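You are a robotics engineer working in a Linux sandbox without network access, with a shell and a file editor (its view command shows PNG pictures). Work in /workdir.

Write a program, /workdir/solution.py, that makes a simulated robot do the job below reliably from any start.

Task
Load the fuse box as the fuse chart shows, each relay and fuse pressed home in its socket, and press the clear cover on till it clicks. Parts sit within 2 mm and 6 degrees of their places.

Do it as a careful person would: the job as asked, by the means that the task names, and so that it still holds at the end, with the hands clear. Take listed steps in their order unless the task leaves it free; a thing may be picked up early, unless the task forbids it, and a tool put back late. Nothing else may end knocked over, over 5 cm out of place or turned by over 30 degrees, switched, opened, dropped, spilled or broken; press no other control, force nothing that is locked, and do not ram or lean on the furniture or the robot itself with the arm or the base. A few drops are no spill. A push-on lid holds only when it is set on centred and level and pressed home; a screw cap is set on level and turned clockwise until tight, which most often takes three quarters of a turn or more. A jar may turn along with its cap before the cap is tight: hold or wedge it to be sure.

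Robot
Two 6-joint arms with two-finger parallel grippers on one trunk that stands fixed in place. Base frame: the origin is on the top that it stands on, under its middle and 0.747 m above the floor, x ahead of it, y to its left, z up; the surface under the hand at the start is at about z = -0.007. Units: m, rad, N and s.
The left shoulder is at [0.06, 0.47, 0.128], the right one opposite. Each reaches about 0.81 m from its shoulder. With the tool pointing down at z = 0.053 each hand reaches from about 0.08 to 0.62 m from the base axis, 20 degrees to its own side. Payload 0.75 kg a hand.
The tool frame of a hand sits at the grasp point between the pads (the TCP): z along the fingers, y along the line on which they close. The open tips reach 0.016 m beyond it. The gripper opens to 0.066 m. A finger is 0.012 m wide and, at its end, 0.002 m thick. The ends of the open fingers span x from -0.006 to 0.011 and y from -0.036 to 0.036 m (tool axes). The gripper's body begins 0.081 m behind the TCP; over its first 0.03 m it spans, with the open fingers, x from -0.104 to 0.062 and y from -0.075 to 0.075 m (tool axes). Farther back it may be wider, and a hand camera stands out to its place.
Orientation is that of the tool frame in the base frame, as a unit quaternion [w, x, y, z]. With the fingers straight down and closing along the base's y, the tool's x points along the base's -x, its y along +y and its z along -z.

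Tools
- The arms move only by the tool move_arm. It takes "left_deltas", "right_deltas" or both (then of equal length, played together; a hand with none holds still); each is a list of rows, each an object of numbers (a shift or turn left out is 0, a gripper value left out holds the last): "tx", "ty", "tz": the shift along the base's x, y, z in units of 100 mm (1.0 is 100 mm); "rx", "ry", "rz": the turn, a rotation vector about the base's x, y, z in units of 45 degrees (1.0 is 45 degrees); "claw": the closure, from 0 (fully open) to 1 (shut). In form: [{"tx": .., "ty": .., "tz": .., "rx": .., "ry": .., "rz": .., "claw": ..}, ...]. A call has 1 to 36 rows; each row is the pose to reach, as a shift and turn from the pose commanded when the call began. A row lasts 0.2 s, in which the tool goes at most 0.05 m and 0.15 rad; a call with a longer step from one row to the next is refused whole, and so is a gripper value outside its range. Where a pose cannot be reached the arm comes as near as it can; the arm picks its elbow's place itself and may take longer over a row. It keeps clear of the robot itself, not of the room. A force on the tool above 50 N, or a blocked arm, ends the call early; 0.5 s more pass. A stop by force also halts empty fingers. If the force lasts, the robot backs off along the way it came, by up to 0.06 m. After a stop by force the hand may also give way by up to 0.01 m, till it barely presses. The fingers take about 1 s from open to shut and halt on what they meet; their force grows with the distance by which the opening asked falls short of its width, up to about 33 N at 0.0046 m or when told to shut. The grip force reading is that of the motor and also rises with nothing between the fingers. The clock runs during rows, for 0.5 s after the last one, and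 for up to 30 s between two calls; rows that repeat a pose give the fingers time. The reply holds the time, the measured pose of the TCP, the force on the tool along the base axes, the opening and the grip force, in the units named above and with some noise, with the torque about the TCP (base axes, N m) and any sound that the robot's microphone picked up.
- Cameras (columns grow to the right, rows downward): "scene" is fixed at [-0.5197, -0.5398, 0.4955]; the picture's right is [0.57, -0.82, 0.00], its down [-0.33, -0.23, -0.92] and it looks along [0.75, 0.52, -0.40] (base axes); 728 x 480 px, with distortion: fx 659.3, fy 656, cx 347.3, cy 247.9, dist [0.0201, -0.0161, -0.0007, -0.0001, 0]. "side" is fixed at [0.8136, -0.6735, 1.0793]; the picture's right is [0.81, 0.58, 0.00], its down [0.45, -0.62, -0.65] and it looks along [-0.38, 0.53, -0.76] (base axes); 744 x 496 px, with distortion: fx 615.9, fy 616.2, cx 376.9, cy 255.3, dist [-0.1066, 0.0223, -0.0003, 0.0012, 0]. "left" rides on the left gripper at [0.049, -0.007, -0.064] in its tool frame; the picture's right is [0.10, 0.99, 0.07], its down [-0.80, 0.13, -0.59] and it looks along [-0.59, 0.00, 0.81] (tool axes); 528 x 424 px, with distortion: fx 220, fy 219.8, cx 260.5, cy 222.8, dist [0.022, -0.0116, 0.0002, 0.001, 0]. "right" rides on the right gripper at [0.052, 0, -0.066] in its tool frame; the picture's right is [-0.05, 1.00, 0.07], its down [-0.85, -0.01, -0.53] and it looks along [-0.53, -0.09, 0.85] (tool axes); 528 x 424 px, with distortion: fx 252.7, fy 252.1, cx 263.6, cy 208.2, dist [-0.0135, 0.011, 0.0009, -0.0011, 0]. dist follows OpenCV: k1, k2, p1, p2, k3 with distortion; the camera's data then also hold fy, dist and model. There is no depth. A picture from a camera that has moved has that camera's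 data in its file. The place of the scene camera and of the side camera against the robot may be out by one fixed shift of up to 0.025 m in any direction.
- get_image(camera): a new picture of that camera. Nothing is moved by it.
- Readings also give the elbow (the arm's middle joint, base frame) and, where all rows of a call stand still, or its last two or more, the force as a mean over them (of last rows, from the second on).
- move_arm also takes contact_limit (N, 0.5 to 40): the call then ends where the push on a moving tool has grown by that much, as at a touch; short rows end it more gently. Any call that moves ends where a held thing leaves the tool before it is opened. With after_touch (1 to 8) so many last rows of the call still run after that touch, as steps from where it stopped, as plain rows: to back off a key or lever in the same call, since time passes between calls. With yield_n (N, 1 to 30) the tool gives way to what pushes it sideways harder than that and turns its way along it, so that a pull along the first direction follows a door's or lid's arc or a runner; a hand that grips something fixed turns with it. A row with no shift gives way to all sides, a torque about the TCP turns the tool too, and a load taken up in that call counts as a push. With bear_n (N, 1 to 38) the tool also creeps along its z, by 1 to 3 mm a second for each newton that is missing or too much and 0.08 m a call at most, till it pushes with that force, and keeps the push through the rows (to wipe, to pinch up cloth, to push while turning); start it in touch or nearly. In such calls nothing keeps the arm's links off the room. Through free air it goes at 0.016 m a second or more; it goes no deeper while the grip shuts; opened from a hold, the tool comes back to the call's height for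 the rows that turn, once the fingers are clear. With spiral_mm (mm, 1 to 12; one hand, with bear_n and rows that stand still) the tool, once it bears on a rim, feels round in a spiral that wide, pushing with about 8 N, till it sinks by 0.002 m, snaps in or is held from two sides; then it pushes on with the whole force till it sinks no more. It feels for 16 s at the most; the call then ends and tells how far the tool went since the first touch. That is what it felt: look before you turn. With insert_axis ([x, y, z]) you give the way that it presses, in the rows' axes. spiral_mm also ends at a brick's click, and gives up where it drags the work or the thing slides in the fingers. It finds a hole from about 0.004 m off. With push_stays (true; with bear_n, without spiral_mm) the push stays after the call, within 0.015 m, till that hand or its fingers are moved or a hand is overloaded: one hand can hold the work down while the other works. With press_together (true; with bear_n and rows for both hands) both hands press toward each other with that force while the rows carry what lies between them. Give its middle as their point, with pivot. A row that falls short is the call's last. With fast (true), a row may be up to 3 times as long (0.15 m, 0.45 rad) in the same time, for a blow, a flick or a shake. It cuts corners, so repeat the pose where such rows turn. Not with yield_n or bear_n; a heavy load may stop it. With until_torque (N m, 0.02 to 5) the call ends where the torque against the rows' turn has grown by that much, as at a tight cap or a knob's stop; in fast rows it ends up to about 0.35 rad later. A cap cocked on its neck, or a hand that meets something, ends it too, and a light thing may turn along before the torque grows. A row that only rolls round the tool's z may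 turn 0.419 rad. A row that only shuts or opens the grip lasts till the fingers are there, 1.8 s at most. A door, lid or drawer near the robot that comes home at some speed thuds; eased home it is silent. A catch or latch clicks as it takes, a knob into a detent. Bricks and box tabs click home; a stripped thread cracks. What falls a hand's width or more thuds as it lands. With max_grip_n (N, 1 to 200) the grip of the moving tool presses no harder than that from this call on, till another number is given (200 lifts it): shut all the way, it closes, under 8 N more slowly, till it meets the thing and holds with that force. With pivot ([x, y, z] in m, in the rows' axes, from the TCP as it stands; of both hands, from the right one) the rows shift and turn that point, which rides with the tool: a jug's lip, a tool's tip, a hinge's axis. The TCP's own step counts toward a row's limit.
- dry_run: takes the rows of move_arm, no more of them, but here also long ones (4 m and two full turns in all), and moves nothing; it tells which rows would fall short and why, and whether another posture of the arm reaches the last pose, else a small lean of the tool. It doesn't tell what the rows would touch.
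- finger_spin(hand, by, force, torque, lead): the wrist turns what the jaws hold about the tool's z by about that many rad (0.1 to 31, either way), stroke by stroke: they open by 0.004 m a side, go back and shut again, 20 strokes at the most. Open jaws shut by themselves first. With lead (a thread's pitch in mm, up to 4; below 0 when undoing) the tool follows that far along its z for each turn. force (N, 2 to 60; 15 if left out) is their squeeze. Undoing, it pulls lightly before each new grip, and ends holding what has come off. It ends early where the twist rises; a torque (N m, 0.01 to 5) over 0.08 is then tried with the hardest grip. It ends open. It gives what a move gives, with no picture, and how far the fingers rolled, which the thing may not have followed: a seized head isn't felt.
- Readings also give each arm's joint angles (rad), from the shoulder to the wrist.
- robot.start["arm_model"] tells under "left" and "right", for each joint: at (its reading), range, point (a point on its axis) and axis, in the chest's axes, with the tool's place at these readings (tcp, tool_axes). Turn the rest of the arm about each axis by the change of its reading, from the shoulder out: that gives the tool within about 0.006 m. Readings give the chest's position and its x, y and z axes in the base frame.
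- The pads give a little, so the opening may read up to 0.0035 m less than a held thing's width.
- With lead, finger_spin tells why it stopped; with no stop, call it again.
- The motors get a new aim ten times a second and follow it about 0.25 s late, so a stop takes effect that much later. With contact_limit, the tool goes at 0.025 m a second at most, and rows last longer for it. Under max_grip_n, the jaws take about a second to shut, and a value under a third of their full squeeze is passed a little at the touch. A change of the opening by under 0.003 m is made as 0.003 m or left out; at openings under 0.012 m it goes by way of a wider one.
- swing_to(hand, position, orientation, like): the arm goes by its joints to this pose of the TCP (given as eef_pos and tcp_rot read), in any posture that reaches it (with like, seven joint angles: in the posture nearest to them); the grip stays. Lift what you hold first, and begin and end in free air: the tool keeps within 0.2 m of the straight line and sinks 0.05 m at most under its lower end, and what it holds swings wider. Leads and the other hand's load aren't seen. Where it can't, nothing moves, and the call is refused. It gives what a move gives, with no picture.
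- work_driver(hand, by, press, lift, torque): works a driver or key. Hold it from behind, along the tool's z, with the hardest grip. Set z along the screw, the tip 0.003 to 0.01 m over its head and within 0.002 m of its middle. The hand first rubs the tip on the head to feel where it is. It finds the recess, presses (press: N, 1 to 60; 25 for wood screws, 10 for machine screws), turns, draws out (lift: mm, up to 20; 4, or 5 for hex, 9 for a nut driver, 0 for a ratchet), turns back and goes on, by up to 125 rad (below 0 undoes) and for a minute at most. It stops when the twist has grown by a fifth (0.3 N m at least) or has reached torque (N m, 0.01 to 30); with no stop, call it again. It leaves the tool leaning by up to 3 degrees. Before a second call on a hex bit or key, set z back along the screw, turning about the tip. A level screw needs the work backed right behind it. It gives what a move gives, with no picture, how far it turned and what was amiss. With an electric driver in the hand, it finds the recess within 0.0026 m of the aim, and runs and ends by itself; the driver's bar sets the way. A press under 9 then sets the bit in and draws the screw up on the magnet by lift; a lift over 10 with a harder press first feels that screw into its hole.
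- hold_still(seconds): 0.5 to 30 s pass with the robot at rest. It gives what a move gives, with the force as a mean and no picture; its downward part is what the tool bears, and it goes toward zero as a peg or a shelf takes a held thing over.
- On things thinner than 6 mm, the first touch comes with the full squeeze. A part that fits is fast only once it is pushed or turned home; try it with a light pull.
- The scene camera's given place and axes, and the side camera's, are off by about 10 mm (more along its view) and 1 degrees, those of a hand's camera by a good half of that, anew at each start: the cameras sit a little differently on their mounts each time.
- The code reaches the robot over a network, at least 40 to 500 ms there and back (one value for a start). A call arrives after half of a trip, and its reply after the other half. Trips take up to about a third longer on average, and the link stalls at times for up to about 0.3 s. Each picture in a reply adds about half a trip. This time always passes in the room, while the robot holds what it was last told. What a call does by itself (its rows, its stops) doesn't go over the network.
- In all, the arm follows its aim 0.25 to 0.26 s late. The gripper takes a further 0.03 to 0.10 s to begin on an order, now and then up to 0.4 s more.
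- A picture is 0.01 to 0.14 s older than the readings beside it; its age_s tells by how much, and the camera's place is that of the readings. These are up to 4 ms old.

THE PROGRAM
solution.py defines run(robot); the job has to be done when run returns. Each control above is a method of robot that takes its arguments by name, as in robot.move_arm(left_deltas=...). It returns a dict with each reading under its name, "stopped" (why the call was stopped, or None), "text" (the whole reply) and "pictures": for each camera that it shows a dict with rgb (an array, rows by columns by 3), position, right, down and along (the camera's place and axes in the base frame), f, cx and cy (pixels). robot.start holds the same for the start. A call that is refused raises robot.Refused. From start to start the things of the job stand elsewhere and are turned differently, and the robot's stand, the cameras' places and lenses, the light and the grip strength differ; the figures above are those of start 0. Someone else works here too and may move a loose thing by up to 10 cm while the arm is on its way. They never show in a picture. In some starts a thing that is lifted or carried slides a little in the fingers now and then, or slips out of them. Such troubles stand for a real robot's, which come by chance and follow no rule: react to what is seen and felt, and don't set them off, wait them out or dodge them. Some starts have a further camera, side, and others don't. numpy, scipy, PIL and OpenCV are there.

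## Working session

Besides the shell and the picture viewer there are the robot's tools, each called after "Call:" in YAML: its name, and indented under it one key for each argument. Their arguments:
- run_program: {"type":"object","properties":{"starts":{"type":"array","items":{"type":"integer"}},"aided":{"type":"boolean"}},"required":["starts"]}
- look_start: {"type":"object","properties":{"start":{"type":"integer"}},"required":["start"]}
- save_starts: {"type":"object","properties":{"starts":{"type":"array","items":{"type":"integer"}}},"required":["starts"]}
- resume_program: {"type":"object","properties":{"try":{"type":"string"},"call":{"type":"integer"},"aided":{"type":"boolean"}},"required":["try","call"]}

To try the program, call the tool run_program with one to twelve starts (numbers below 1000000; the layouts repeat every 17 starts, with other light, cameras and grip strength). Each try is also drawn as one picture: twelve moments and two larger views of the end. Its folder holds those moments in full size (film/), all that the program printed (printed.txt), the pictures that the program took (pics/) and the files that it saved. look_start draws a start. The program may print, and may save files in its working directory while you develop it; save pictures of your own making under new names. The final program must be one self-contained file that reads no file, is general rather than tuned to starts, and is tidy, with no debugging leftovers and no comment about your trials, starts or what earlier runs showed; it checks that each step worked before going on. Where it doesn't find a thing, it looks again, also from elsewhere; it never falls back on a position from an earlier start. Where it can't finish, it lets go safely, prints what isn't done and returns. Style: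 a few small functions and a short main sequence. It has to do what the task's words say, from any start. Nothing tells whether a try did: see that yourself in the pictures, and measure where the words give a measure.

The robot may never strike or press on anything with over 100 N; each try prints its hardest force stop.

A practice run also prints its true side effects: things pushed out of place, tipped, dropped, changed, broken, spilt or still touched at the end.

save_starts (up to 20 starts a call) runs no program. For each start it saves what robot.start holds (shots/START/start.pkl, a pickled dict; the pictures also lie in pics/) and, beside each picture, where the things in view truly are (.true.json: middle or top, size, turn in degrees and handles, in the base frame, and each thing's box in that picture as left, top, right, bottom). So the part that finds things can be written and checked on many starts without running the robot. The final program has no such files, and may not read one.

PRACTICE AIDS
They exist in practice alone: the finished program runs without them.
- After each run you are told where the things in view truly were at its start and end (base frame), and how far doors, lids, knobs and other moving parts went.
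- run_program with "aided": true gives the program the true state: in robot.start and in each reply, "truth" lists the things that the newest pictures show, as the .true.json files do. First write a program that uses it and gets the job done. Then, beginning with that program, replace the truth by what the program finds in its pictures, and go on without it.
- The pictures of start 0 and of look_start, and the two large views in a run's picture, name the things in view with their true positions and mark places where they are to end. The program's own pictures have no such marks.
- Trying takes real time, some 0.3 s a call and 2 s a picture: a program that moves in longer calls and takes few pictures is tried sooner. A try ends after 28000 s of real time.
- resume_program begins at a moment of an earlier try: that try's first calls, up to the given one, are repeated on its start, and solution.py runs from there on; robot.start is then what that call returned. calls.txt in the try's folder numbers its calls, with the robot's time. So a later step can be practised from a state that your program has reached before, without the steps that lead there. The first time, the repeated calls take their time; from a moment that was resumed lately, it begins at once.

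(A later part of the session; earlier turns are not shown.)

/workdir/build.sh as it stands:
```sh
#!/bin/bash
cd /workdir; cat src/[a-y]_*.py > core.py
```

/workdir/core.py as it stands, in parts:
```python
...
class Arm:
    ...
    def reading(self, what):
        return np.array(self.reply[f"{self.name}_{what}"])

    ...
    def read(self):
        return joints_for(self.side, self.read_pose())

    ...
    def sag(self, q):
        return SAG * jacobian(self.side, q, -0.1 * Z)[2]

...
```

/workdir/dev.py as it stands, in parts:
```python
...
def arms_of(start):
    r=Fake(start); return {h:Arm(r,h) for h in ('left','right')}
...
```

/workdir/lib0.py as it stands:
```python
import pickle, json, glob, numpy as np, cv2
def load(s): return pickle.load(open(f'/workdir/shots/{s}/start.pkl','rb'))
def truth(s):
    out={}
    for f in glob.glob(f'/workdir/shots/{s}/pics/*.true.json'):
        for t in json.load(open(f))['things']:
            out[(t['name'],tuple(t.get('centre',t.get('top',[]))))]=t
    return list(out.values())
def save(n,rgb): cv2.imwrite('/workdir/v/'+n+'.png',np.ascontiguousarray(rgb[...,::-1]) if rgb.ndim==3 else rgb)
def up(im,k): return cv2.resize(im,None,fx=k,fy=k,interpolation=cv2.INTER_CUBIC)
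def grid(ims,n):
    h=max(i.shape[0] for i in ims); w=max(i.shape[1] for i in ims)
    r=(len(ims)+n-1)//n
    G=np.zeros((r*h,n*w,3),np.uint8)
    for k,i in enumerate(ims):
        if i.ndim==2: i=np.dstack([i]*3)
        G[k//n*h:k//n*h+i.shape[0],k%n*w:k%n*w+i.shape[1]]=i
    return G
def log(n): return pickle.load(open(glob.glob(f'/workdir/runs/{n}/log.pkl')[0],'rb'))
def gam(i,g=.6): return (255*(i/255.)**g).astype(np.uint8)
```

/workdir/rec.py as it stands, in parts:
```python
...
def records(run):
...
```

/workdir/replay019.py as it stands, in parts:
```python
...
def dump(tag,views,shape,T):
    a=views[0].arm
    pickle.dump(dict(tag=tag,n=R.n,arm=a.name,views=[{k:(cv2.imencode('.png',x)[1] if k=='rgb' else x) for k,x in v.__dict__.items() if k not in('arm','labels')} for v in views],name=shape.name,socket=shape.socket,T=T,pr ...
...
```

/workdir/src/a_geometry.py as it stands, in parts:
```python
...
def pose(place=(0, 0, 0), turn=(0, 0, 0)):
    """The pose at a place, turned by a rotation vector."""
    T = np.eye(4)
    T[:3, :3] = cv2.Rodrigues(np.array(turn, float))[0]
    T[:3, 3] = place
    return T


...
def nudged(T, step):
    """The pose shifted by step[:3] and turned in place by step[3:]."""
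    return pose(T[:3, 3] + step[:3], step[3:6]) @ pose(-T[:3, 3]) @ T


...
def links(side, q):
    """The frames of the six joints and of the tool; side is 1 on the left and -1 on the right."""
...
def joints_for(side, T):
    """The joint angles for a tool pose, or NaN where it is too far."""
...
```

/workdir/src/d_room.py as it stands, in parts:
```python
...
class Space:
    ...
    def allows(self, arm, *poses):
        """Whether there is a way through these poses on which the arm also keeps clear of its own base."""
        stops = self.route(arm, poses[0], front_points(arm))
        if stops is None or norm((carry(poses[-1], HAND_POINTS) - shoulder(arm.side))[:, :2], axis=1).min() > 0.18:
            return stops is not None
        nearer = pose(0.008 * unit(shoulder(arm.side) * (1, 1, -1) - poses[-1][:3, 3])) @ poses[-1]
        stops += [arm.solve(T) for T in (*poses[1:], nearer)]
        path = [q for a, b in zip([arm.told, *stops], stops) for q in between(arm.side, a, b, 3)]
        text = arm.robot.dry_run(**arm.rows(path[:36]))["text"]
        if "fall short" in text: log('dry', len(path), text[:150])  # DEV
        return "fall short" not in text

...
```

```bash
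cd /workdir && grep -v hone runs/020_start1/log.txt | cut -c1-150 | tail -n +6; echo; grep -v hone runs/020_start0/log.txt | cut -c1-250 | tail -n +6 | head -24
```

```text
black power relay 101.0 call 82
  grip left axis 0 cost 1.7 0.36 lean 25.0 A 11.0
  examine 0.83 [-0.  -0.7  0.9] [ -0. 100.   0.] z 0.97
  grip left axis 0 cost 0.7 0.36 lean 25.0 A 11.0
  hover 0.8 0.79 [ 0.1 -0.3 -0.3] [ 0.2  0.  -1.6]
  down [ 0.3 -0.  -0.1] [ 0.2 -1.4  3.3]
  width -1.06 32.5
  hold 0.69 -0.26 [0.  0.1 0.1]  | true [ 1 -1 -1] tilt 91/91
  meet [192.9 -50.   90. ] 1.5 115.24
  hold 0.75 -0.18 [0.  0.1 0.1]  | true [ 1 -1  0] tilt 69/69
  both 0.65 [ 1.3 -1.2 -1.3] | true [ 1 -1 -1] tilt 69/69
  down [ 0.5  0.1 -0. ] [ 4.3  5.1 -4.5]
  width -1.13 32.4
  taken 0.6 [-0.3 -0.3 -0.4] [-0.9 -0.1  0.5] | true [1 0 0] tilt 69/68
  hold 0.6 -0.52 [0.2 0.  0.1]  | true [ 1  0 -1] tilt 0/0
  box [-0.3 -0.5 -0.5] -0.06 0.78 256
  hold 0.45 -0.23 [0.1 0.  0.1]  | true [ 0  0 -1] tilt 1/0
  box [ 0.   0.  -0.3] 0.02 0.72 488
  over [-0.2 -0.3  3.9] [ 0.1 -0.1 -0.2] | box [0 0 0]
  push 0 [-0.6  0.6 -0.6] [ 4.4  9.1 11.6] 
  push 12 [-0.6  0.6 -3.7] [ 2.5  7.6 15.9] 
  push 22 [-0.7  0.5 -5.4] [ -6.  -10.   22.7] 
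  push 31 [-0.7  0.5 -9.4] [-0.3  2.3 28.6] snap
orange large fuse 207.5 call 129
  grip left axis 0 cost 0.23 -0.4 lean 5.0 B 11.0
  examine 0.8 [ 0.9 -0.4 -1.7] [  0. 100.   0.] z 8.65
  grip left axis 0 cost 0.3 -0.4 lean 5.0 B 11.0
  examine 0.87 [ 0.6 -0.7 -0. ] [  0. 100.  -0.] z 9.51
  grip left axis 0 cost 0.48 -0.4 lean 5.0 B 11.0
  examine -0.15 [10.6  2.4  9.3] [-96.1  19.5  19.8] z 11.72
  TROUBLE the red large fuse is not where it was seen
orange large fuse 229.0 call 142
  again
  box [-0.7 -1.5 -0.8] -0.42 0.85 892
settle 0.52 [ 2.2 -0.7 -0.1]
settle 0.53 [ 0.7 -2.2 -0.1]
settle 0.49 [-3.5 -1.4  0.4]
  spare [(('large', 'warm'), np.float64(0.54)), (('power', 'black'), np.float64(0.53)), (('micro', 'grey'), np.float64(0.5)), (('small', 'warm'), np.f
orange large fuse 267.8 call 179
  grip left axis 0 cost -0.07 -0.39 lean 9.96 B 11.0
  examine 0.86 [ 0.3 -0.4 -0.9] [ -0. 100.   0.] z 9.47
  grip left axis 0 cost 0.22 -0.4 lean 5.0 B 11.0
  examine 0.86 [ 0.4 -0.3 -0.2] [ -0. 100.   0.] z 9.42
  grip left axis 0 cost 0.04 -0.4 lean 5.0 B 11.0
  examine 0.92 [ 0.4 -0.5  0.4] [  0. 100.   0.] z 1.56
  tones [17, 35, 64]
  grip left axis 0 cost 0.02 -0.39 lean 15.0 B 11.0
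  examine 0.91 [-0.1  0.1 -0.1] [  0. 100.   0.] z 9.35
  grip left axis 0 cost -1.1 -0.35 lean 30.0 B 11.0
  hover 0.77 0.74 [-0.2  0.3  0.2] [-0.   0.3 -1.3]
  down [-0.3  0.6  0.6] [ 1.3  3.2 10. ]
  width -1.38 32.5
  hold 0.58 0.29 [0.  0.  0.1]  | true [-2  0  1] tilt 91/91
  meet [192.9 -50.   90. ] 1.5 119.98
  hold 0.8 0.2 [0.  0.  0.1]  | true [ 0 -1  0] tilt 60/60
  both 0.7 [0.4 0.2 0.2] | true [ 0 -1  0] tilt 60/60
  down [-0.7 -0.1 -0.4] [ 0.9  0.2 -0.2]
  width -1.05 32.3
  taken 0.72 [-0.1  0.5 -0.2] [-0.3 -0.1 -0.4] | true [ 1 -1  0] tilt 60/60
  hold 0.82 -0.49 [0.2 0.  0.1]  | true [ 0 -1 -1] tilt 0/0
  box [ 0.3  0.7 -0.1] -0.03 0.73 93
  hold 0.82 -0.19 [0.1 0.  0. ]  | true [ 0  0 -1] tilt 0/0
  box [0.1 0.2 0.2] 0.14 0.56 162
  over [0.  0.1 4.1] [ 0.  -0.2 -0.3] | box [1 0 0]
  push 0 [-0.3  0.3 -4.2] [1.8 6.6 7.1] 
  push 12 [-0.4  0.4 -6.3] [ 1.3  3.9 14.5] 
  push 22 [ -0.5   0.3 -11.6] [ 3.4 11.2 26.7] snap
red small fuse 378.5 call 235
dry 10 right hand would fall short: row 8, 9, 10 (row 8: the arm would meet the robot's body; short by 0.005 m and 0.035 rad; no clear posture reaches
dry 13 right hand would fall short: row 9, 10, 11, 12, 13 (row 9: joint 6 at its end (1 is at the shoulder); short by 0.015 m and 2.723 rad; no clear 
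dry 10 right hand would fall short: row 9, 10 (row 9: the arm would meet the robot's body; short by 0.033 m and 0.017 rad; no clear posture reaches th
dry 10 right hand would fall short: row 9, 10 (row 9: the arm would meet the robot's body; short by 0.038 m and 0.017 rad; no clear posture reaches th
dry 10 right hand would fall short: row 9, 10 (row 9: the arm would meet the robot's body; short by 0.027 m and 0.0 rad; no clear posture reaches the 
dry 10 right hand would fall short: row 8, 9, 10 (row 8: the arm would meet the robot's body; short by 0.005 m and 0.035 rad; no clear posture reaches
dry 10 right hand would fall short: row 9, 10 (row 9: the arm would meet the robot's body; short by 0.031 m and 0.0 rad; no clear posture reaches the 
dry 13 right hand would fall short: row 9, 10, 11, 12, 13 (row 9: joint 6 at its end (1 is at the shoulder); short by 0.016 m and 2.723 rad; no clear 
dry 13 right hand would fall short: row 9, 10, 11, 12, 13 (row 9: joint 6 at its end (1 is at the shoulder); short by 0.015 m and 2.705 rad; no clear 
dry 10 right hand would fall short: row 9, 10 (row 9: the arm would meet the robot's body; short by 0.035 m and 0.0 rad; no clear posture reaches the 
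dry 10 right hand would fall short: row 9, 10 (row 9: the arm would meet the robot's body; short by 0.035 m and 0.017 rad; no clear posture reaches th
dry 10 right hand would fall short: row 9, 10 (row 9: the arm would meet the robot's body; short by 0.026 m and 0.0 rad; no clear posture reaches the 
dry 10 right hand would fall short: row 9, 10 (row 9: the arm would meet the robot's body; short by 0.035 m and 0.017 rad; no clear posture reaches th
dry 10 right hand would fall short: row 9, 10 (row 9: the arm would meet the robot's body; short by 0.034 m and 0.017 rad; no clear posture reaches th
dry 10 right hand would fall short: row 8, 9, 10 (row 8: the arm would meet the robot's body; short by 0.004 m and 0.035 rad; no clear posture reaches
dry 10 right hand would fall short: row 9, 10 (row 9: the arm would meet the robot's body; short by 0.038 m and 0.017 rad; no clear posture reaches th
dry 10 right hand would fall short: row 9, 10 (row 9: the arm would meet the robot's body; short by 0.035 m and 0.017 rad; no clear posture reaches th
dry 10 right hand would fall short: row 9, 10 (row 9: the arm would meet the robot's body; short by 0.026 m and 0.0 rad; no clear posture reaches the 
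dry 13 right hand would fall short: row 9, 10, 11, 12, 13 (row 9: joint 6 at its end (1 is at the shoulder); short by 0.016 m and 2.723 rad; no clear 
dry 13 right hand would fall short: row 9, 10, 11, 12, 13 (row 9: joint 6 at its end (1 is at the shoulder); short by 0.016 m and 2.688 rad; no clear 
dry 13 right hand would fall short: row 9, 10, 11, 12, 13 (row 9: joint 6 at its end (1 is at the shoulder); short by 0.015 m and 2.705 rad; no clear 
dry 13 right hand would fall short: row 9, 10, 11, 12, 13 (row 9: joint 6 at its end (1 is at the shoulder); short by 0.016 m and 2.723 rad; no clear 
dry 10 right hand would fall short: row 9, 10 (row 9: the arm would meet the robot's body; short by 0.035 m and 0.0 rad; no clear posture reaches the 
dry 10 right hand would fall short: row 9, 10 (row 9: the arm would meet the robot's body; short by 0.035 m and 0.0 rad; no clear posture reaches the 
dry 10 right hand would fall short: row 9, 10 (row 9: the arm would meet the robot's body; short by 0.037 m and 0.017 rad; no clear posture reaches th
dry 10 right hand would fall short: row 9, 10 (row 9: the arm would meet the robot's body; short by 0.032 m and 0.0 rad; no clear posture reaches the 
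dry 10 right hand would fall short: row 9, 10 (row 9: the arm would meet the robot's body; short by 0.024 m and 0.0 rad; no clear posture reaches the 
dry 10 right hand would fall short: row 9, 10 (row 9: the arm would meet the robot's body; short by 0.027 m and 0.0 rad; no clear posture reaches the 
dry 13 right hand would fall short: row 9, 10, 11, 12, 13 (row 9: joint 6 at its end (1 is at the shoulder); short by 0.016 m and 2.688 rad; no clear 
dry 13 right hand would fall short: row 9, 10, 11, 12, 13 (row 9: joint 6 at its end (1 is at the shoulder); short by 0.015 m and 2.705 rad; no clear 
dry 13 right hand would fall short: row 9, 10, 11, 12, 13 (row 9: joint 6 at its end (1 is at the shoulder); short by 0.016 m and 2.723 rad; no clear 
dry 9 right hand would fall short: row 9 (row 9: the arm would meet the robot's body; short by 0.007 m and 0.0 rad; no clear posture reaches the last 
  grip right axis 2 cost 9.4 5.0 lean 15.0 A 11.0
  examine 0.75 [0.3 1.  1. ] [  0. 100.   0.] z 0.36
  grip left axis 0 cost 4.91 -0.36 lean 12.22 B 11.0
  examine 0.87 [ 0.1  0.2 -0.3] [ -0. 100.   0.] z 0.91
  grip right axis 0 cost 0.9 -0.36 lean 25.0 B 11.0
  examine 0.9 [-0.1  0.2  0.5] [  0. 100.   0.] z 0.64
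  grip right axis 0 cost 1.16 -0.36 lean 25.0 B 11.0
  examine 0.87 [0.3 0.6 0.2] [ -0. 100.   0.] z 0.5
  tones [13, 13, 45, 63]
dry 11 right hand would fall short: row 8, 9, 10, 11 (row 8: the arm would meet the robot's body; short by 0.019 m and 0.105 rad; no clear posture rea
dry 11 right hand would fall short: row 8, 9, 10, 11 (row 8: the arm would meet the robot's body; short by 0.017 m and 0.105 rad; no clear posture rea
dry 11 right hand would fall short: row 8, 9, 10, 11 (row 8: the arm would meet the robot's body; short by 0.016 m and 0.122 rad; no clear posture rea
dry 11 right hand would fall short: row 8, 9, 10, 11 (row 8: the arm would meet the robot's body; short by 0.016 m and 0.122 rad; no clear posture rea
dry 11 right hand would fall short: row 8, 9, 10, 11 (row 8: the arm would meet the robot's body; short by 0.018 m and 0.105 rad; no clear posture rea
dry 11 right hand would fall short: row 8, 9, 10, 11 (row 8: the arm would meet the robot's body; short by 0.016 m and 0.105 rad; no clear posture rea
dry 11 right hand would fall short: row 8, 9, 10, 11 (row 8: the arm would meet the robot's body; short by 0.018 m and 0.105 rad; no clear posture rea
dry 11 right hand would fall short: row 8, 9, 10, 11 (row 8: the arm would meet the robot's body; short by 0.011 m and 0.087 rad; no clear posture rea
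dry 11 right hand would fall short: row 8, 9, 10, 11 (row 8: the arm would meet the robot's body; short by 0.017 m and 0.105 rad; no clear posture rea
dry 11 right hand would fall short: row 8, 9, 10, 11 (row 8: the arm would meet the robot's body; short by 0.017 m and 0.105 rad; no clear posture rea
dry 11 right hand would fall short: row 8, 9, 10, 11 (row 8: the arm would meet the robot's body; short by 0.012 m and 0.087 rad; no clear posture rea
dry 11 right hand would fall short: row 8, 9, 10, 11 (row 8: the arm would meet the robot's body; short by 0.018 m and 0.122 rad; no clear posture rea
dry 11 right hand would fall short: row 8, 9, 10, 11 (row 8: the arm would meet the robot's body; short by 0.016 m and 0.122 rad; no clear posture rea
dry 11 right hand would fall short: row 8, 9, 10, 11 (row 8: the arm would meet the robot's body; short by 0.018 m and 0.122 rad; no clear posture rea
dry 11 right hand would fall short: row 8, 9, 10, 11 (row 8: the arm would meet the robot's body; short by 0.017 m and 0.14 rad; no clear posture reac
dry 11 right hand would fall short: row 8, 9, 10, 11 (row 8: the arm would meet the robot's body; short by 0.017 m and 0.122 rad; no clear posture rea
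dry 11 right hand would fall short: row 8, 9, 10, 11 (row 8: the arm would meet the robot's body; short by 0.017 m and 0.105 rad; no clear posture rea
dry 11 right hand would fall short: row 8, 9, 10, 11 (row 8: the arm would meet the robot's body; short by 0.016 m and 0.105 rad; no clear posture rea
dry 11 right hand would fall short: row 8, 9, 10, 11 (row 8: the arm would meet the robot's body; short by 0.01 m and 0.07 rad; no clear posture reach
dry 11 right hand would fall short: row 8, 9, 10, 11 (row 8: the arm would meet the robot's body; short by 0.018 m and 0.105 rad; no clear posture rea
dry 11 right hand would fall short: row 8, 9, 10, 11 (row 8: the arm would meet the robot's body; short by 0.017 m and 0.105 rad; no clear posture rea
dry 11 right hand would fall short: row 8, 9, 10, 11 (row 8: the arm would meet the robot's body; short by 0.016 m and 0.105 rad; no clear posture rea
dry 11 right hand would fall short: row 8, 9, 10, 11 (row 8: the arm would meet the robot's body; short by 0.016 m and 0.105 rad; no clear posture rea
dry 11 right hand would fall short: row 8, 9, 10, 11 (row 8: the arm would meet the robot's body; short by 0.011 m and 0.087 rad; no clear posture rea
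dry 11 right hand would fall short: row 8, 9, 10, 11 (row 8: the arm would meet the robot's body; short by 0.015 m and 0.105 rad; no clear posture rea
dry 11 right hand would fall short: row 8, 9, 10, 11 (row 8: the arm would meet the robot's body; short by 0.017 m and 0.122 rad; no clear posture rea
dry 11 right hand would fall short: row 8, 9, 10, 11 (row 8: the arm would meet the robot's body; short by 0.016 m and 0.122 rad; no clear posture rea
dry 11 right hand would fall short: row 8, 9, 10, 11 (row 8: the arm would meet the robot's body; short by 0.017 m and 0.122 rad; no clear posture rea
dry 11 right hand would fall short: row 8, 9, 10, 11 (row 8: the arm would meet the robot's body; short by 0.017 m and 0.122 rad; no clear posture rea
dry 11 right hand would fall short: row 8, 9, 10, 11 (row 8: the arm would meet the robot's body; short by 0.015 m and 0.122 rad; no clear posture rea
dry 11 right hand would fall short: row 8, 9, 10, 11 (row 8: the arm would meet the robot's body; short by 0.018 m and 0.105 rad; no clear posture rea
dry 11 right hand would fall short: row 8, 9, 10, 11 (row 8: the arm would meet the robot's body; short by 0.017 m and 0.105 rad; no clear posture rea
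dry 11 right hand would fall short: row 8, 9, 10, 11 (row 8: the arm would meet the robot's body; short by 0.016 m and 0.105 rad; no clear posture rea
dry 11 right hand would fall short: row 8, 9, 10, 11 (row 8: the arm would meet the robot's body; short by 0.016 m and 0.105 rad; no clear posture rea
dry 11 right hand would fall short: row 8, 9, 10, 11 (row 8: the arm would meet the robot's body; short by 0.01 m and 0.07 rad; no clear posture reach
dry 11 right hand would fall short: row 8, 9, 10, 11 (row 8: the arm would meet the robot's body; short by 0.015 m and 0.122 rad; no clear posture rea
dry 11 right hand would fall short: row 8, 9, 10, 11 (row 8: the arm would meet the robot's body; short by 0.017 m and 0.122 rad; no clear posture rea
dry 11 right hand would fall short: row 8, 9, 10, 11 (row 8: the arm would meet the robot's body; short by 0.016 m and 0.122 rad; no clear posture rea
dry 11 right hand would fall short: row 8, 9, 10, 11 (row 8: the arm would meet the robot's body; short by 0.015 m and 0.122 rad; no clear posture rea
dry 6 right hand would fall short: row 6 (row 6: the arm would meet the robot's body; short by 0.006 m and 0.0 rad; no clear posture reaches the last 
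  grip right axis 2 cost 9.4 5.0 lean 15.0 A 11.0
  examine 0.8 [-0.2  0.1  0. ] [  0. 100.   0.] z 0.39
dry 11 right hand would fall short: row 5, 6, 7, 8, 9, 10, 11 (row 5: the arm would meet the robot's body; short by 0.003 m and 0.122 rad; no clear po
dry 11 right hand would fall short: row 5, 6, 7, 8, 9, 10, 11 (row 5: the arm would meet the robot's body; short by 0.004 m and 0.157 rad; no clear po
dry 8 right hand would fall short: row 4, 5, 6, 7, 8 (row 4: the arm would meet the robot's body; short by 0.011 m and 0.454 rad; no clear posture rea
dry 11 right hand would fall short: row 9, 10, 11 (row 9: the arm would meet the robot's body; short by 0.022 m and 0.175 rad; no clear posture reache
dry 11 right hand would fall short: row 5, 6, 7, 8, 9, 10, 11 (row 5: the arm would meet the robot's body; short by 0.003 m and 0.122 rad; no clear po
dry 11 right hand would fall short: row 9, 10, 11 (row 9: the arm would meet the robot's body; short by 0.023 m and 0.175 rad; no clear posture reache
dry 11 right hand would fall short: row 5, 6, 7, 8, 9, 10, 11 (row 5: the arm would meet the robot's body; short by 0.004 m and 0.157 rad; no clear po
dry 11 right hand would fall short: row 5, 6, 7, 8, 9, 10, 11 (row 5: the arm would meet the robot's body; short by 0.003 m and 0.122 rad; no clear po
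dry 9 right hand would fall short: row 4, 5, 6, 7, 8, 9 (row 4: the arm would meet the robot's body; short by 0.004 m and 0.192 rad; no clear posture 
dry 11 right hand would fall short: row 5, 6, 7, 8, 9, 10, 11 (row 5: the arm would meet the robot's body; short by 0.004 m and 0.175 rad; no clear po
dry 8 right hand would fall short: row 4, 5, 6, 7, 8 (row 4: the arm would meet the robot's body; short by 0.011 m and 0.436 rad; no clear posture rea
dry 8 right hand would fall short: row 4, 5, 6, 7, 8 (row 4: the arm would meet the robot's body; short by 0.011 m and 0.454 rad; no clear posture rea
dry 8 right hand would fall short: row 4, 5, 6, 7, 8 (row 4: the arm would meet the robot's body; short by 0.011 m and 0.436 rad; no clear posture rea
dry 11 right hand would fall short: row 9, 10, 11 (row 9: the arm would meet the robot's body; short by 0.023 m and 0.175 rad; no clear posture reache
dry 11 right hand would fall short: row 5, 6, 7, 8, 9, 10, 11 (row 5: the arm would meet the robot's body; short by 0.003 m and 0.122 rad; no clear po
dry 11 right hand would fall short: row 5, 6, 7, 8, 9, 10, 11 (row 5: the arm would meet the robot's body; short by 0.004 m and 0.157 rad; no clear po
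dry 9 right hand would fall short: row 4, 5, 6, 7, 8, 9 (row 4: the arm would meet the robot's body; short by 0.003 m and 0.122 rad; no clear posture 
dry 11 right hand would fall short: row 5, 6, 7, 8, 9, 10, 11 (row 5: the arm would meet the robot's body; short by 0.003 m and 0.122 rad; no clear po
dry 9 right hand would fall short: row 4, 5, 6, 7, 8, 9 (row 4: the arm would meet the robot's body; short by 0.004 m and 0.192 rad; no clear posture 
dry 11 right hand would fall short: row 5, 6, 7, 8, 9, 10, 11 (row 5: the arm would meet the robot's body; short by 0.004 m and 0.175 rad; no clear po
dry 11 right hand would fall short: row 5, 6, 7, 8, 9, 10, 11 (row 5: the arm would meet the robot's body; short by 0.004 m and 0.157 rad; no clear po
dry 8 right hand would fall short: row 4, 5, 6, 7, 8 (row 4: the arm would meet the robot's body; short by 0.011 m and 0.436 rad; no clear posture rea
dry 8 right hand would fall short: row 4, 5, 6, 7, 8 (row 4: the arm would meet the robot's body; short by 0.009 m and 0.367 rad; no clear posture rea
dry 8 right hand would fall short: row 4, 5, 6, 7, 8 (row 4: the arm would meet the robot's body; short by 0.011 m and 0.454 rad; no clear posture rea
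dry 8 right hand would fall short: row 4, 5, 6, 7, 8 (row 4: the arm would meet the robot's body; short by 0.011 m and 0.436 rad; no clear posture rea
dry 11 right hand would fall short: row 9, 10, 11 (row 9: the arm would meet the robot's body; short by 0.022 m and 0.175 rad; no clear posture reache
dry 9 right hand would fall short: row 4, 5, 6, 7, 8, 9 (row 4: the arm would meet the robot's body; short by 0.003 m and 0.122 rad; no clear posture 
dry 11 right hand would fall short: row 5, 6, 7, 8, 9, 10, 11 (row 5: the arm would meet the robot's body; short by 0.003 m and 0.122 rad; no clear po
dry 11 right hand would fall short: row 5, 6, 7, 8, 9, 10, 11 (row 5: the arm would meet the robot's body; short by 0.003 m and 0.122 rad; no clear po
dry 11 right hand would fall short: row 5, 6, 7, 8, 9, 10, 11 (row 5: the arm would meet the robot's body; short by 0.004 m and 0.157 rad; no clear po
dry 11 right hand would fall short: row 5, 6, 7, 8, 9, 10, 11 (row 5: the arm would meet the robot's body; short by 0.003 m and 0.157 rad; no clear po
dry 8 right hand would fall short: row 4, 5, 6, 7, 8 (row 4: the arm would meet the robot's body; short by 0.01 m and 0.367 rad; no clear posture reac
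dry 8 right hand would fall short: row 4, 5, 6, 7, 8 (row 4: the arm would meet the robot's body; short by 0.011 m and 0.454 rad; no clear posture rea
dry 8 right hand would fall short: row 4, 5, 6, 7, 8 (row 4: the arm would meet the robot's body; short by 0.011 m and 0.436 rad; no clear posture rea
dry 4 right hand would fall short: row 4 (row 4: the arm would meet the robot's body; short by 0.007 m and 0.0 rad; no clear posture reaches the last 
  grip right axis 2 cost 8.4 5.0 lean 15.0 A 11.0
  hover 0.71 0.75 [ 0.3  0.4 -0.1] [ 0.5  0.7 -0.2]
  down [-0.9 -0.2  1.1] [ 1.  -0.4  1.5]
  width -0.92 31.9
  hold 0.32 0.04 [ 0. -0.  0.]  | true [ 1  0 -4] tilt 90/90
  meet [192.9 -50.   90. ] 2.82 90.0
  hold 0.25 -0.08 [-0.  0. -0.]  | true [ 0  1 -3] tilt 34/34
  both 0.45 [-0.3 -0.1 -1.4] | true [ 0  0 -2] tilt 34/34
  down [ 1.3  0.7 -0.8] [ 2.9 -7.  -3.6]
  width -1.31 31.9
  taken 0.68 [-0.2  0.1 -1.4] [-0.1 -0.9  0.4] | true [ 0  0 -1] tilt 34/33
  hold 0.45 0.65 [-0.   0.3 -0.1]  | true [ 1 -1 -2] tilt 0/0
  box [-0.2  0.   0.2] -0.29 0.78 323
  hold 0.27 0.27 [-0.   0.1 -0.1]  | true [ 1  0 -2] tilt 0/1
  box [-0.1  0.   0.3] -0.01 0.68 576
  over [-0.1  0.2  2.2] [ 0.2 -0.1 -0.3] | box [0 0 0]
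  push 0 [-0.  -0.5  1.1] [-0.7  1.9 12.7] 
  push 12 [ 0.1 -0.4  0.2] [-2.3  5.4 20.7] 
  push 22 [ 0.4 -0.2 -5.8] [ 1.  -3.1 25.9] snap
green small fuse 502.4 call 412
  grip right axis 0 cost 2.78 0.99 lean 45.93 B 11.0
  examine 0.78 [0.4 0.4 0.4] [  0. 100.  -0.] z 9.57
  grip right axis 0 cost -0.36 -0.36 lean 25.0 B 11.0
  hover 0.76 1.03 [-0.1  1.5  0.1] [0.1 0.6 1.2]
  down [ 1.2 -1.1  4.9] [1.2 1.  0.4]
  width -17.91 25.1
  TROUBLE the green small fuse did not sit right in the fingers
green small fuse 525.9 call 427
  grip right axis 0 cost 0.64 -0.36 lean 25.0 B 11.0
  examine 0.8 [ 6.3  2.2 -0.5] [  0. 100.   0.] z 9.04
  grip right axis 0 cost -0.35 -0.36 lean 25.0 B 11.0
  hover 0.81 1.05 [-0.5  0.4 -0.1] [ 0.2 -0.4 -0.3]
  down [ 0.6 -0.2  1.1] [ 3.9  1.1 15.1]
  width -1.51 31.8
  hold 0.74 0.03 [-0. -0.  0.]  | true [1 0 1] tilt 90/90
  meet [192.9 -50.   90. ] 2.82 115.59
  hold 0.7 -0.06 [ 0.  0. -0.]  | true [0 0 0] tilt 58/58
  both 0.73 [0.2 0.3 0.1] | true [-1 -1  0] tilt 58/58
  down [-0.5  0.2  0.1] [ 2.6 -6.4 -5. ]
  width -1.18 31.6
  taken 0.64 [-1.9 -0.4 -2.3] [-0.1 -0.2  0.3] | true [-1  0 -1] tilt 58/58
  hold 0.35 1.99 [ 0.  -0.  -4.5] SLID | true [-2  0  2] tilt 0/0
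  box [-0.4  0.4  0.2] 0.12 0.73 157
  hold 0.2 0.55 [-0.2 -0.  -0.1]  | true [-1  0  2] tilt 0/0
  box [ 0.1  0.3 -0.1] 0.02 0.67 270
  over [-1.3  0.1  2.3] [ 0.   0.3 -0.2] | box [0 0 0]
  push 0 [-0.1 -0.8 -2.5] [ 0.2 -0.7  6.3] 
  push 12 [-0.4 -0.5 -4.2] [-0.7  0.  15.8] 
  push 22 [-0.1 -0.7 -9.3] [ 1.7 -3.  23.6] snap

black power relay 120.5 call 82
  grip left axis 0 cost 0.19 -0.39 lean 15.0 B 11.0
  examine 0.86 [ 0.2  0.2 -0.2] [  0. 100.   0.] z -0.56
  grip left axis 0 cost -0.81 -0.39 lean 15.0 B 11.0
  hover 0.91 0.8 [-0.2 -0.2  0.2] [-0.4  0.3  0.3]
  down [0.1 1.  0.1] [ 2.6 -0.6  3.7]
  width -1.33 32.6
  hold 0.82 0.16 [-0.  -0.   0.1]  | true [ 0  0 -1] tilt 90/90
  TROUBLE no place to set the black power relay down
black power relay 176.4 call 97
  TROUBLE no place to set the black power relay down
black power relay 176.4 call 97
  TROUBLE no place to set the black power relay down
orange large fuse 176.4 call 97
  TROUBLE no place to set the black power relay down
orange large fuse 176.4 call 97
  TROUBLE no place to set the black power relay down
orange large fuse 176.4 call 97
  TROUBLE no place to set the black power relay down
red small fuse 176.4 call 97
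  TROUBLE no place to set the black power relay down
red small fuse 176.4 call 97
  TROUBLE no place to set the black power relay down
red small fuse 176.4 call 97
```

```bash
cd /workdir && sed -i "s/log('dry', len(path), text\[:150\])/log('dry')/" src/d_room.py && ./build.sh; grep -v dry runs/020_start1/log.txt | sed -n '/green small/,$p' | cut -c1-110 | head -40; cat sv.py lg.sh; ls runs/020_start1/snaps | grep -E "both|taken" | tr '\n' ' '; python - <<'E'
import cv2,glob,numpy as np
F=[f for f in sorted(glob.glob('/workdir/runs/020_start1/snaps/*')) if 'both' in f or 'taken' in f]
I=[cv2.resize(cv2.imread(f),(320,320)) for f in F]
cv2.imwrite('/workdir/v/a.png',np.vstack([np.hstack(I[i:i+4]) for i in range(0,16,4)]))
E
```

```text
green small fuse 502.4 call 412
  grip right axis 0 cost 2.78 0.99 lean 45.93 B 11.0
  examine 0.78 [0.4 0.4 0.4] [  0. 100.  -0.] z 9.57
  grip right axis 0 cost -0.36 -0.36 lean 25.0 B 11.0
    hone 0 [-0.4 -1.4 -0.3] [0.2 1.1 2.3]
    hone 1 [-0.9 -1.9 -0.9] [-2.9 -5.6  3.1]
    hone 2 [0.1 0.6 1.2] [-0.8 -0.7 -3.9]
  hover 0.76 1.03 [-0.1  1.5  0.1] [0.1 0.6 1.2]
    hone 0 [ 1.3 -0.9  4.6] [-4.9 -2.9 23.4]
  down [ 1.2 -1.1  4.9] [1.2 1.  0.4]
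  width -17.91 25.1
  TROUBLE the green small fuse did not sit right in the fingers
green small fuse 525.9 call 427
  grip right axis 0 cost 0.64 -0.36 lean 25.0 B 11.0
  examine 0.8 [ 6.3  2.2 -0.5] [  0. 100.   0.] z 9.04
  grip right axis 0 cost -0.35 -0.36 lean 25.0 B 11.0
    hone 0 [ 0.2 -0.4 -0.3] [1.4 1.4 4. ]
  hover 0.81 1.05 [-0.5  0.4 -0.1] [ 0.2 -0.4 -0.3]
    hone 0 [ 0.8 -0.1  1.2] [-0.3 -0.6 12.3]
    hone 1 [ 0.7 -0.2  1.2] [ 0.8  0.2 15.4]
    hone 2 [ 0.7 -0.3  1.1] [ 0.7  2.7 14.6]
    hone 3 [ 0.6 -0.2  1.1] [ 3.9  1.1 15.1]
  down [ 0.6 -0.2  1.1] [ 3.9  1.1 15.1]
  width -1.51 31.8
  hold 0.74 0.03 [-0. -0.  0.]  | true [1 0 1] tilt 90/90
  meet [192.9 -50.   90. ] 2.82 115.59
  hold 0.7 -0.06 [ 0.  0. -0.]  | true [0 0 0] tilt 58/58
  both 0.73 [0.2 0.3 0.1] | true [-1 -1  0] tilt 58/58
    hone 0 [ 1.8  0.7 -1.5] [-1.1  7.1  1.8]
    hone 1 [-0.7 -0.9  0.1] [ 1.1  0.  -4.5]
    hone 2 [ 0.4 -0.7  1. ] [ 1.7 -7.2 -4.7]
    hone 3 [0.4 0.  0.5] [ 2.9 -6.  -2.3]
    hone 0 [ 3.5  1.9 -1. ] [-1.5 11.4  4.7]
    hone 1 [ 3.7  1.5 -1.4] [-1.5 12.3  3.7]
    hone 2 [-1.5 -2.1  1.2] [-0.5  4.1 -2.2]
    hone 3 [-0.5  0.2  0.1] [ 2.6 -6.4 -5. ]
  down [-0.5  0.2  0.1] [ 2.6 -6.4 -5. ]
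  width -1.18 31.6
  taken 0.64 [-1.9 -0.4 -2.3] [-0.1 -0.2  0.3] | true [-1  0 -1] tilt 58/58
  hold 0.35 1.99 [ 0.  -0.  -4.5] SLID | true [-2  0  2] tilt 0/0
"sv.py run glob cols [zoom] [slice]: contact sheet of snaps"
import sys,glob,cv2,numpy as np
from lib0 import save,grid,up
fs=sorted(f for g in sys.argv[2].split(',') for f in glob.glob('/workdir/runs/%s/snaps/%s.jpg'%(sys.argv[1],g)))
if len(sys.argv)>5: a,b=map(int,sys.argv[5].split(':')); fs=[f for f in fs if a<=int(f.split('/')[-1][:4])<=b]
k=float(sys.argv[4]) if len(sys.argv)>4 else 1
print(len(fs)); save('p',grid([cv2.resize(cv2.imread(f)[...,::-1],(int(320*k),)*2,interpolation=cv2.INTER_AREA) for f in fs],int(sys.argv[3])))
#!/bin/bash
# lg.sh run_start call lines [exclude-regex]
grep -v -E "spare|hone|${4:-xxxx}" /workdir/runs/$1/log.txt | grep -A$3 -m1 "call $2\$" | sed -E 's/ +/ /g; s/\[ /[/g; s/ \]/]/g; s/\. / /g; s/\.\]/]/g' | cut -c1-130
0102_both0.jpg 0102_both1.jpg 0115_taken0.jpg 0115_taken1.jpg 0209_both0.jpg 0209_both1.jpg 0222_taken0.jpg 0222_taken1.jpg 0388_both0.jpg 0388_both1.jpg 0398_taken0.jpg 0398_taken1.jpg 0449_both0.jpg 0449_both1.jpg 0462_taken0.jpg 0462_taken1.jpg 
```

View /workdir/v/a.png

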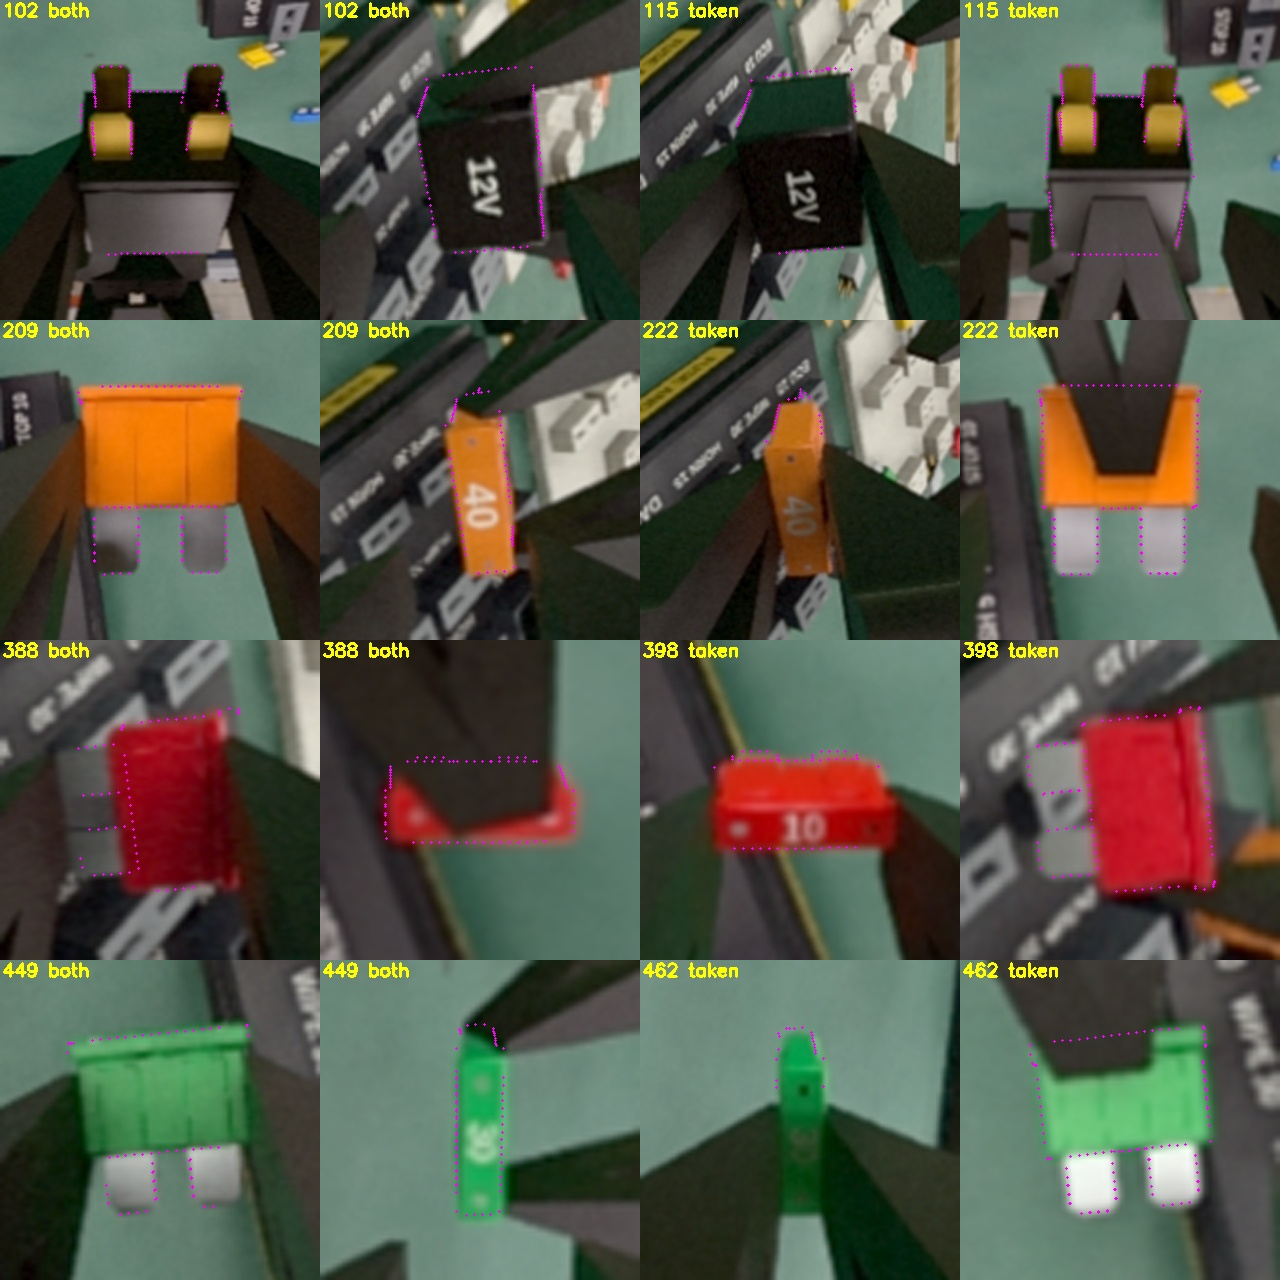

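```bash
cd /workdir && cat > jl.py <<'E'
"joint log of a run: per move told, read before/after"
from dev import *
import os
def moves(run):
    f='/tmp/jl_%s.pkl'%run
    if os.path.exists(f): return pickle.load(open(f,'rb'))
    out=[]
    for n,(name,kw,r) in enumerate(records(run)):
        if name=='start': A=arms_of(r); T={h:links(a.side,a.told)[6] for h,a in A.items()}
        if not isinstance(r,dict) or 'left_eef_pos' not in r: continue
        before={h:(a.read(),joints_for(a.side,T[h])) for h,a in A.items()}
        for a in A.values(): a.reply=r
        if name=='swing_to': T[kw['hand']]=pose(kw['position'],Rotation.from_quat(np.roll(kw['orientation'],-1)).as_rotvec())
        if name=='move_arm':
            for h,a in A.items():
                if h+'_deltas' in kw:
                    d=kw[h+'_deltas'][-1]; T[h]=nudged(T[h],np.r_[[d[k]/10 for k in('tx','ty','tz')],[d[k]*np.pi/4 for k in ('rx','ry','rz')]])
                    out.append(dict(n=n,h=h,side=a.side,q0=before[h][0],c0=before[h][1],q=a.read(),c=joints_for(a.side,T[h]),sag=a.sag(a.read()),F=a.reading('contact_force'),rows=len(kw[h+'_deltas'])))
    pickle.dump(out,open(f,'wb')); return out
if __name__=='__main__':
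    for m in moves(sys.argv[1]):
        if int(sys.argv[2])<=m['n']<=int(sys.argv[3]): print(m['n'],m['h'][0],m['rows'],'dc',((m['c']-m['c0'])*1e3).round().astype(int),'dq',((m['q']-m['q0'])*1e3).round().astype(int),'lag',((m['c']-m['q']-m['sag'])*1e3).round().astype(int))
E
python jl.py 020_start1 446 460; cat > a.py <<'E'
from jl import *
for run in ['020_start1']+[os.path.basename(d) for d in sorted(__import__('glob').glob('runs/019*'))]:
  M=moves(run)
  for h in ('left','right'):
    s=''
    for j in range(6):
        R=np.array([(m['q'][j]-m['q0'][j],m['c'][j]-m['q'][j],m['sag'][j]) for m in M if m['h']==h and abs(m['F'][2])<10 and 0.004<abs(m['q'][j]-m['q0'][j])<0.2])*1e3
        if len(R)<8: continue
        Am=np.c_[np.sign(R[:,0]),R[:,2]]; x=least_squares(lambda x:np.r_[Am@x-R[:,1],.01*x],[5,1],loss='soft_l1').x
        s+=' | %4.1f %.2f ±%.1f'%(x[0],x[1],1.48*np.median(abs(Am@x-R[:,1])))
    print(run,h[0],s)
E
python a.py
```

```text
446 l 29 dc [-1128   491    95 -1637 -1130 -2825] dq [-1113   486    91 -1615 -1119 -2842] lag [-10   8  11 -20  -7  12]
447 l 6 dc [ -50  132  -99 -170  -32  166] dq [ -55  130  -82 -189  -39  171] lag [-4 12 -7 -1  1  7]
450 l 5 dc [ -28   99  -76 -123  -19  106] dq [ -22  103  -75 -120  -12  107] lag [-10   9  -8  -5  -7   6]
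451 l 3 dc [ -5 -24  -1  -1  -3 -11] dq [ -9  -2  -4   2  -9 -10] lag [ -6 -13  -5  -7  -1   5]
452 l 3 dc [15 -1 15 -3  9 10] dq [ 5 -1  1 -1  7  7] lag [  4 -13   9  -9   1   8]
453 l 3 dc [-7  0  3 -1 -6  2] dq [ 0 -1  2  5 -1 -9] lag [ -4 -12  10 -14  -4  18]
454 l 3 dc [-11  55 -42 -25  -5  26] dq [ -2  30 -20 -37  -6  39] lag [-12  13 -11  -3  -2   5]
455 l 3 dc [ -5   1  -4  12   6 -18] dq [-1  2 -3  7 -3 -9] lag [-16  12 -12   2   6  -4]
456 l 3 dc [  0 -17  -1  -8   4  12] dq [-10   2  -5 -13   9  20] lag [ -7  -7  -8   8   2 -12]
457 l 3 dc [ 15  -7  19  11  -9 -18] dq [  2  -4   3  29  -9 -38] lag [  7 -10   8 -10   2   8]
458 l 1 dc [0 0 0 0 0 0] dq [  0  -1   4 -14  -2  16] lag [ 7 -9  4  4  4 -8]
459 r 1 dc [0 0 0 0 0 0] dq [ 0  0  1 -1  1  4] lag [  8  10   0  19   3 -12]
460 r 5 dc [ -62 -129   65 -171   16  144] dq [ -45 -115   57 -151   10  133] lag [-9 -5  9 -2  8  0]
020_start1 l  |  5.5 0.00 ±2.7 | 12.9 1.09 ±3.7 |  7.2 1.00 ±3.9 |  1.6 0.49 ±3.5 |  1.6 1.51 ±4.0 |  4.7 0.00 ±4.8
020_start1 r  |  3.5 0.00 ±3.0 |  8.3 0.98 ±4.7 |  7.5 1.26 ±4.1 |  1.6 0.60 ±2.7 |  1.1 1.88 ±4.3 |  4.5 0.00 ±3.8
019_start0 l  |  4.5 0.00 ±2.6 | 12.5 1.03 ±4.4 |  7.2 0.67 ±3.4 |  1.1 1.41 ±4.3 |  0.6 0.62 ±5.5 |  4.2 0.00 ±6.3
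019_start0 r  |  2.9 0.00 ±2.9 |  9.8 1.01 ±4.6 |  7.5 0.91 ±4.6 |  1.9 0.64 ±3.5 |  1.2 0.57 ±4.5 |  4.8 0.00 ±4.3
019_start10 l  |  2.8 0.00 ±2.4 | 13.3 1.03 ±4.4 |  6.4 1.13 ±4.3 |  1.0 0.01 ±6.9 |  1.4 2.58 ±4.8 |  4.4 0.00 ±7.6
019_start10 r  |  4.7 0.00 ±3.1 |  9.2 1.00 ±4.3 |  7.5 1.01 ±2.5 |  1.0 0.74 ±2.8 |  1.0 1.56 ±3.6 |  2.9 0.00 ±4.4
019_start12 l  |  3.4 0.00 ±2.5 | 11.5 1.08 ±3.8 |  7.2 1.29 ±3.7 |  1.8 0.96 ±3.0 |  1.8 2.06 ±4.3 |  5.5 0.00 ±3.9
019_start12 r  |  3.1 0.00 ±4.9 | 11.1 1.31 ±6.3 |  8.3 -0.30 ±8.3 |  1.8 0.56 ±4.4 |  1.8 4.01 ±6.3 |  3.6 0.00 ±7.7
019_start14 l  |  2.8 0.00 ±2.7 | 11.7 0.98 ±5.6 |  5.6 1.16 ±5.5 |  1.8 0.56 ±4.8 |  0.8 1.13 ±5.9 |  4.3 0.00 ±5.1
019_start14 r  |  4.6 0.00 ±5.2 |  9.3 1.86 ±5.9 |  5.7 -0.78 ±6.3 |  1.9 1.24 ±4.1 |  1.4 0.06 ±5.6 |  6.6 0.00 ±10.5
019_start16 l  |  3.8 0.00 ±2.1 | 11.2 1.02 ±4.0 |  6.2 1.15 ±3.4 |  1.1 0.53 ±2.8 |  1.2 2.46 ±3.8 |  4.6 0.00 ±4.0
019_start16 r  |  4.3 0.00 ±2.8 | 10.0 1.03 ±3.4 |  7.9 1.13 ±4.4 |  2.0 0.54 ±3.4 |  1.6 1.40 ±4.9 |  2.7 0.00 ±3.7
019_start7 l  |  3.0 0.00 ±4.3 | 11.5 1.05 ±6.4 |  5.9 0.75 ±5.7 |  1.4 0.82 ±3.9 |  1.7 -0.48 ±5.6 |  4.4 0.00 ±5.1
019_start7 r  |  3.4 0.00 ±3.1 | 12.6 1.03 ±5.9 |  8.8 1.26 ±6.2 |  2.0 0.81 ±2.7 |  0.9 1.31 ±5.2 |  3.2 0.00 ±4.1
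```

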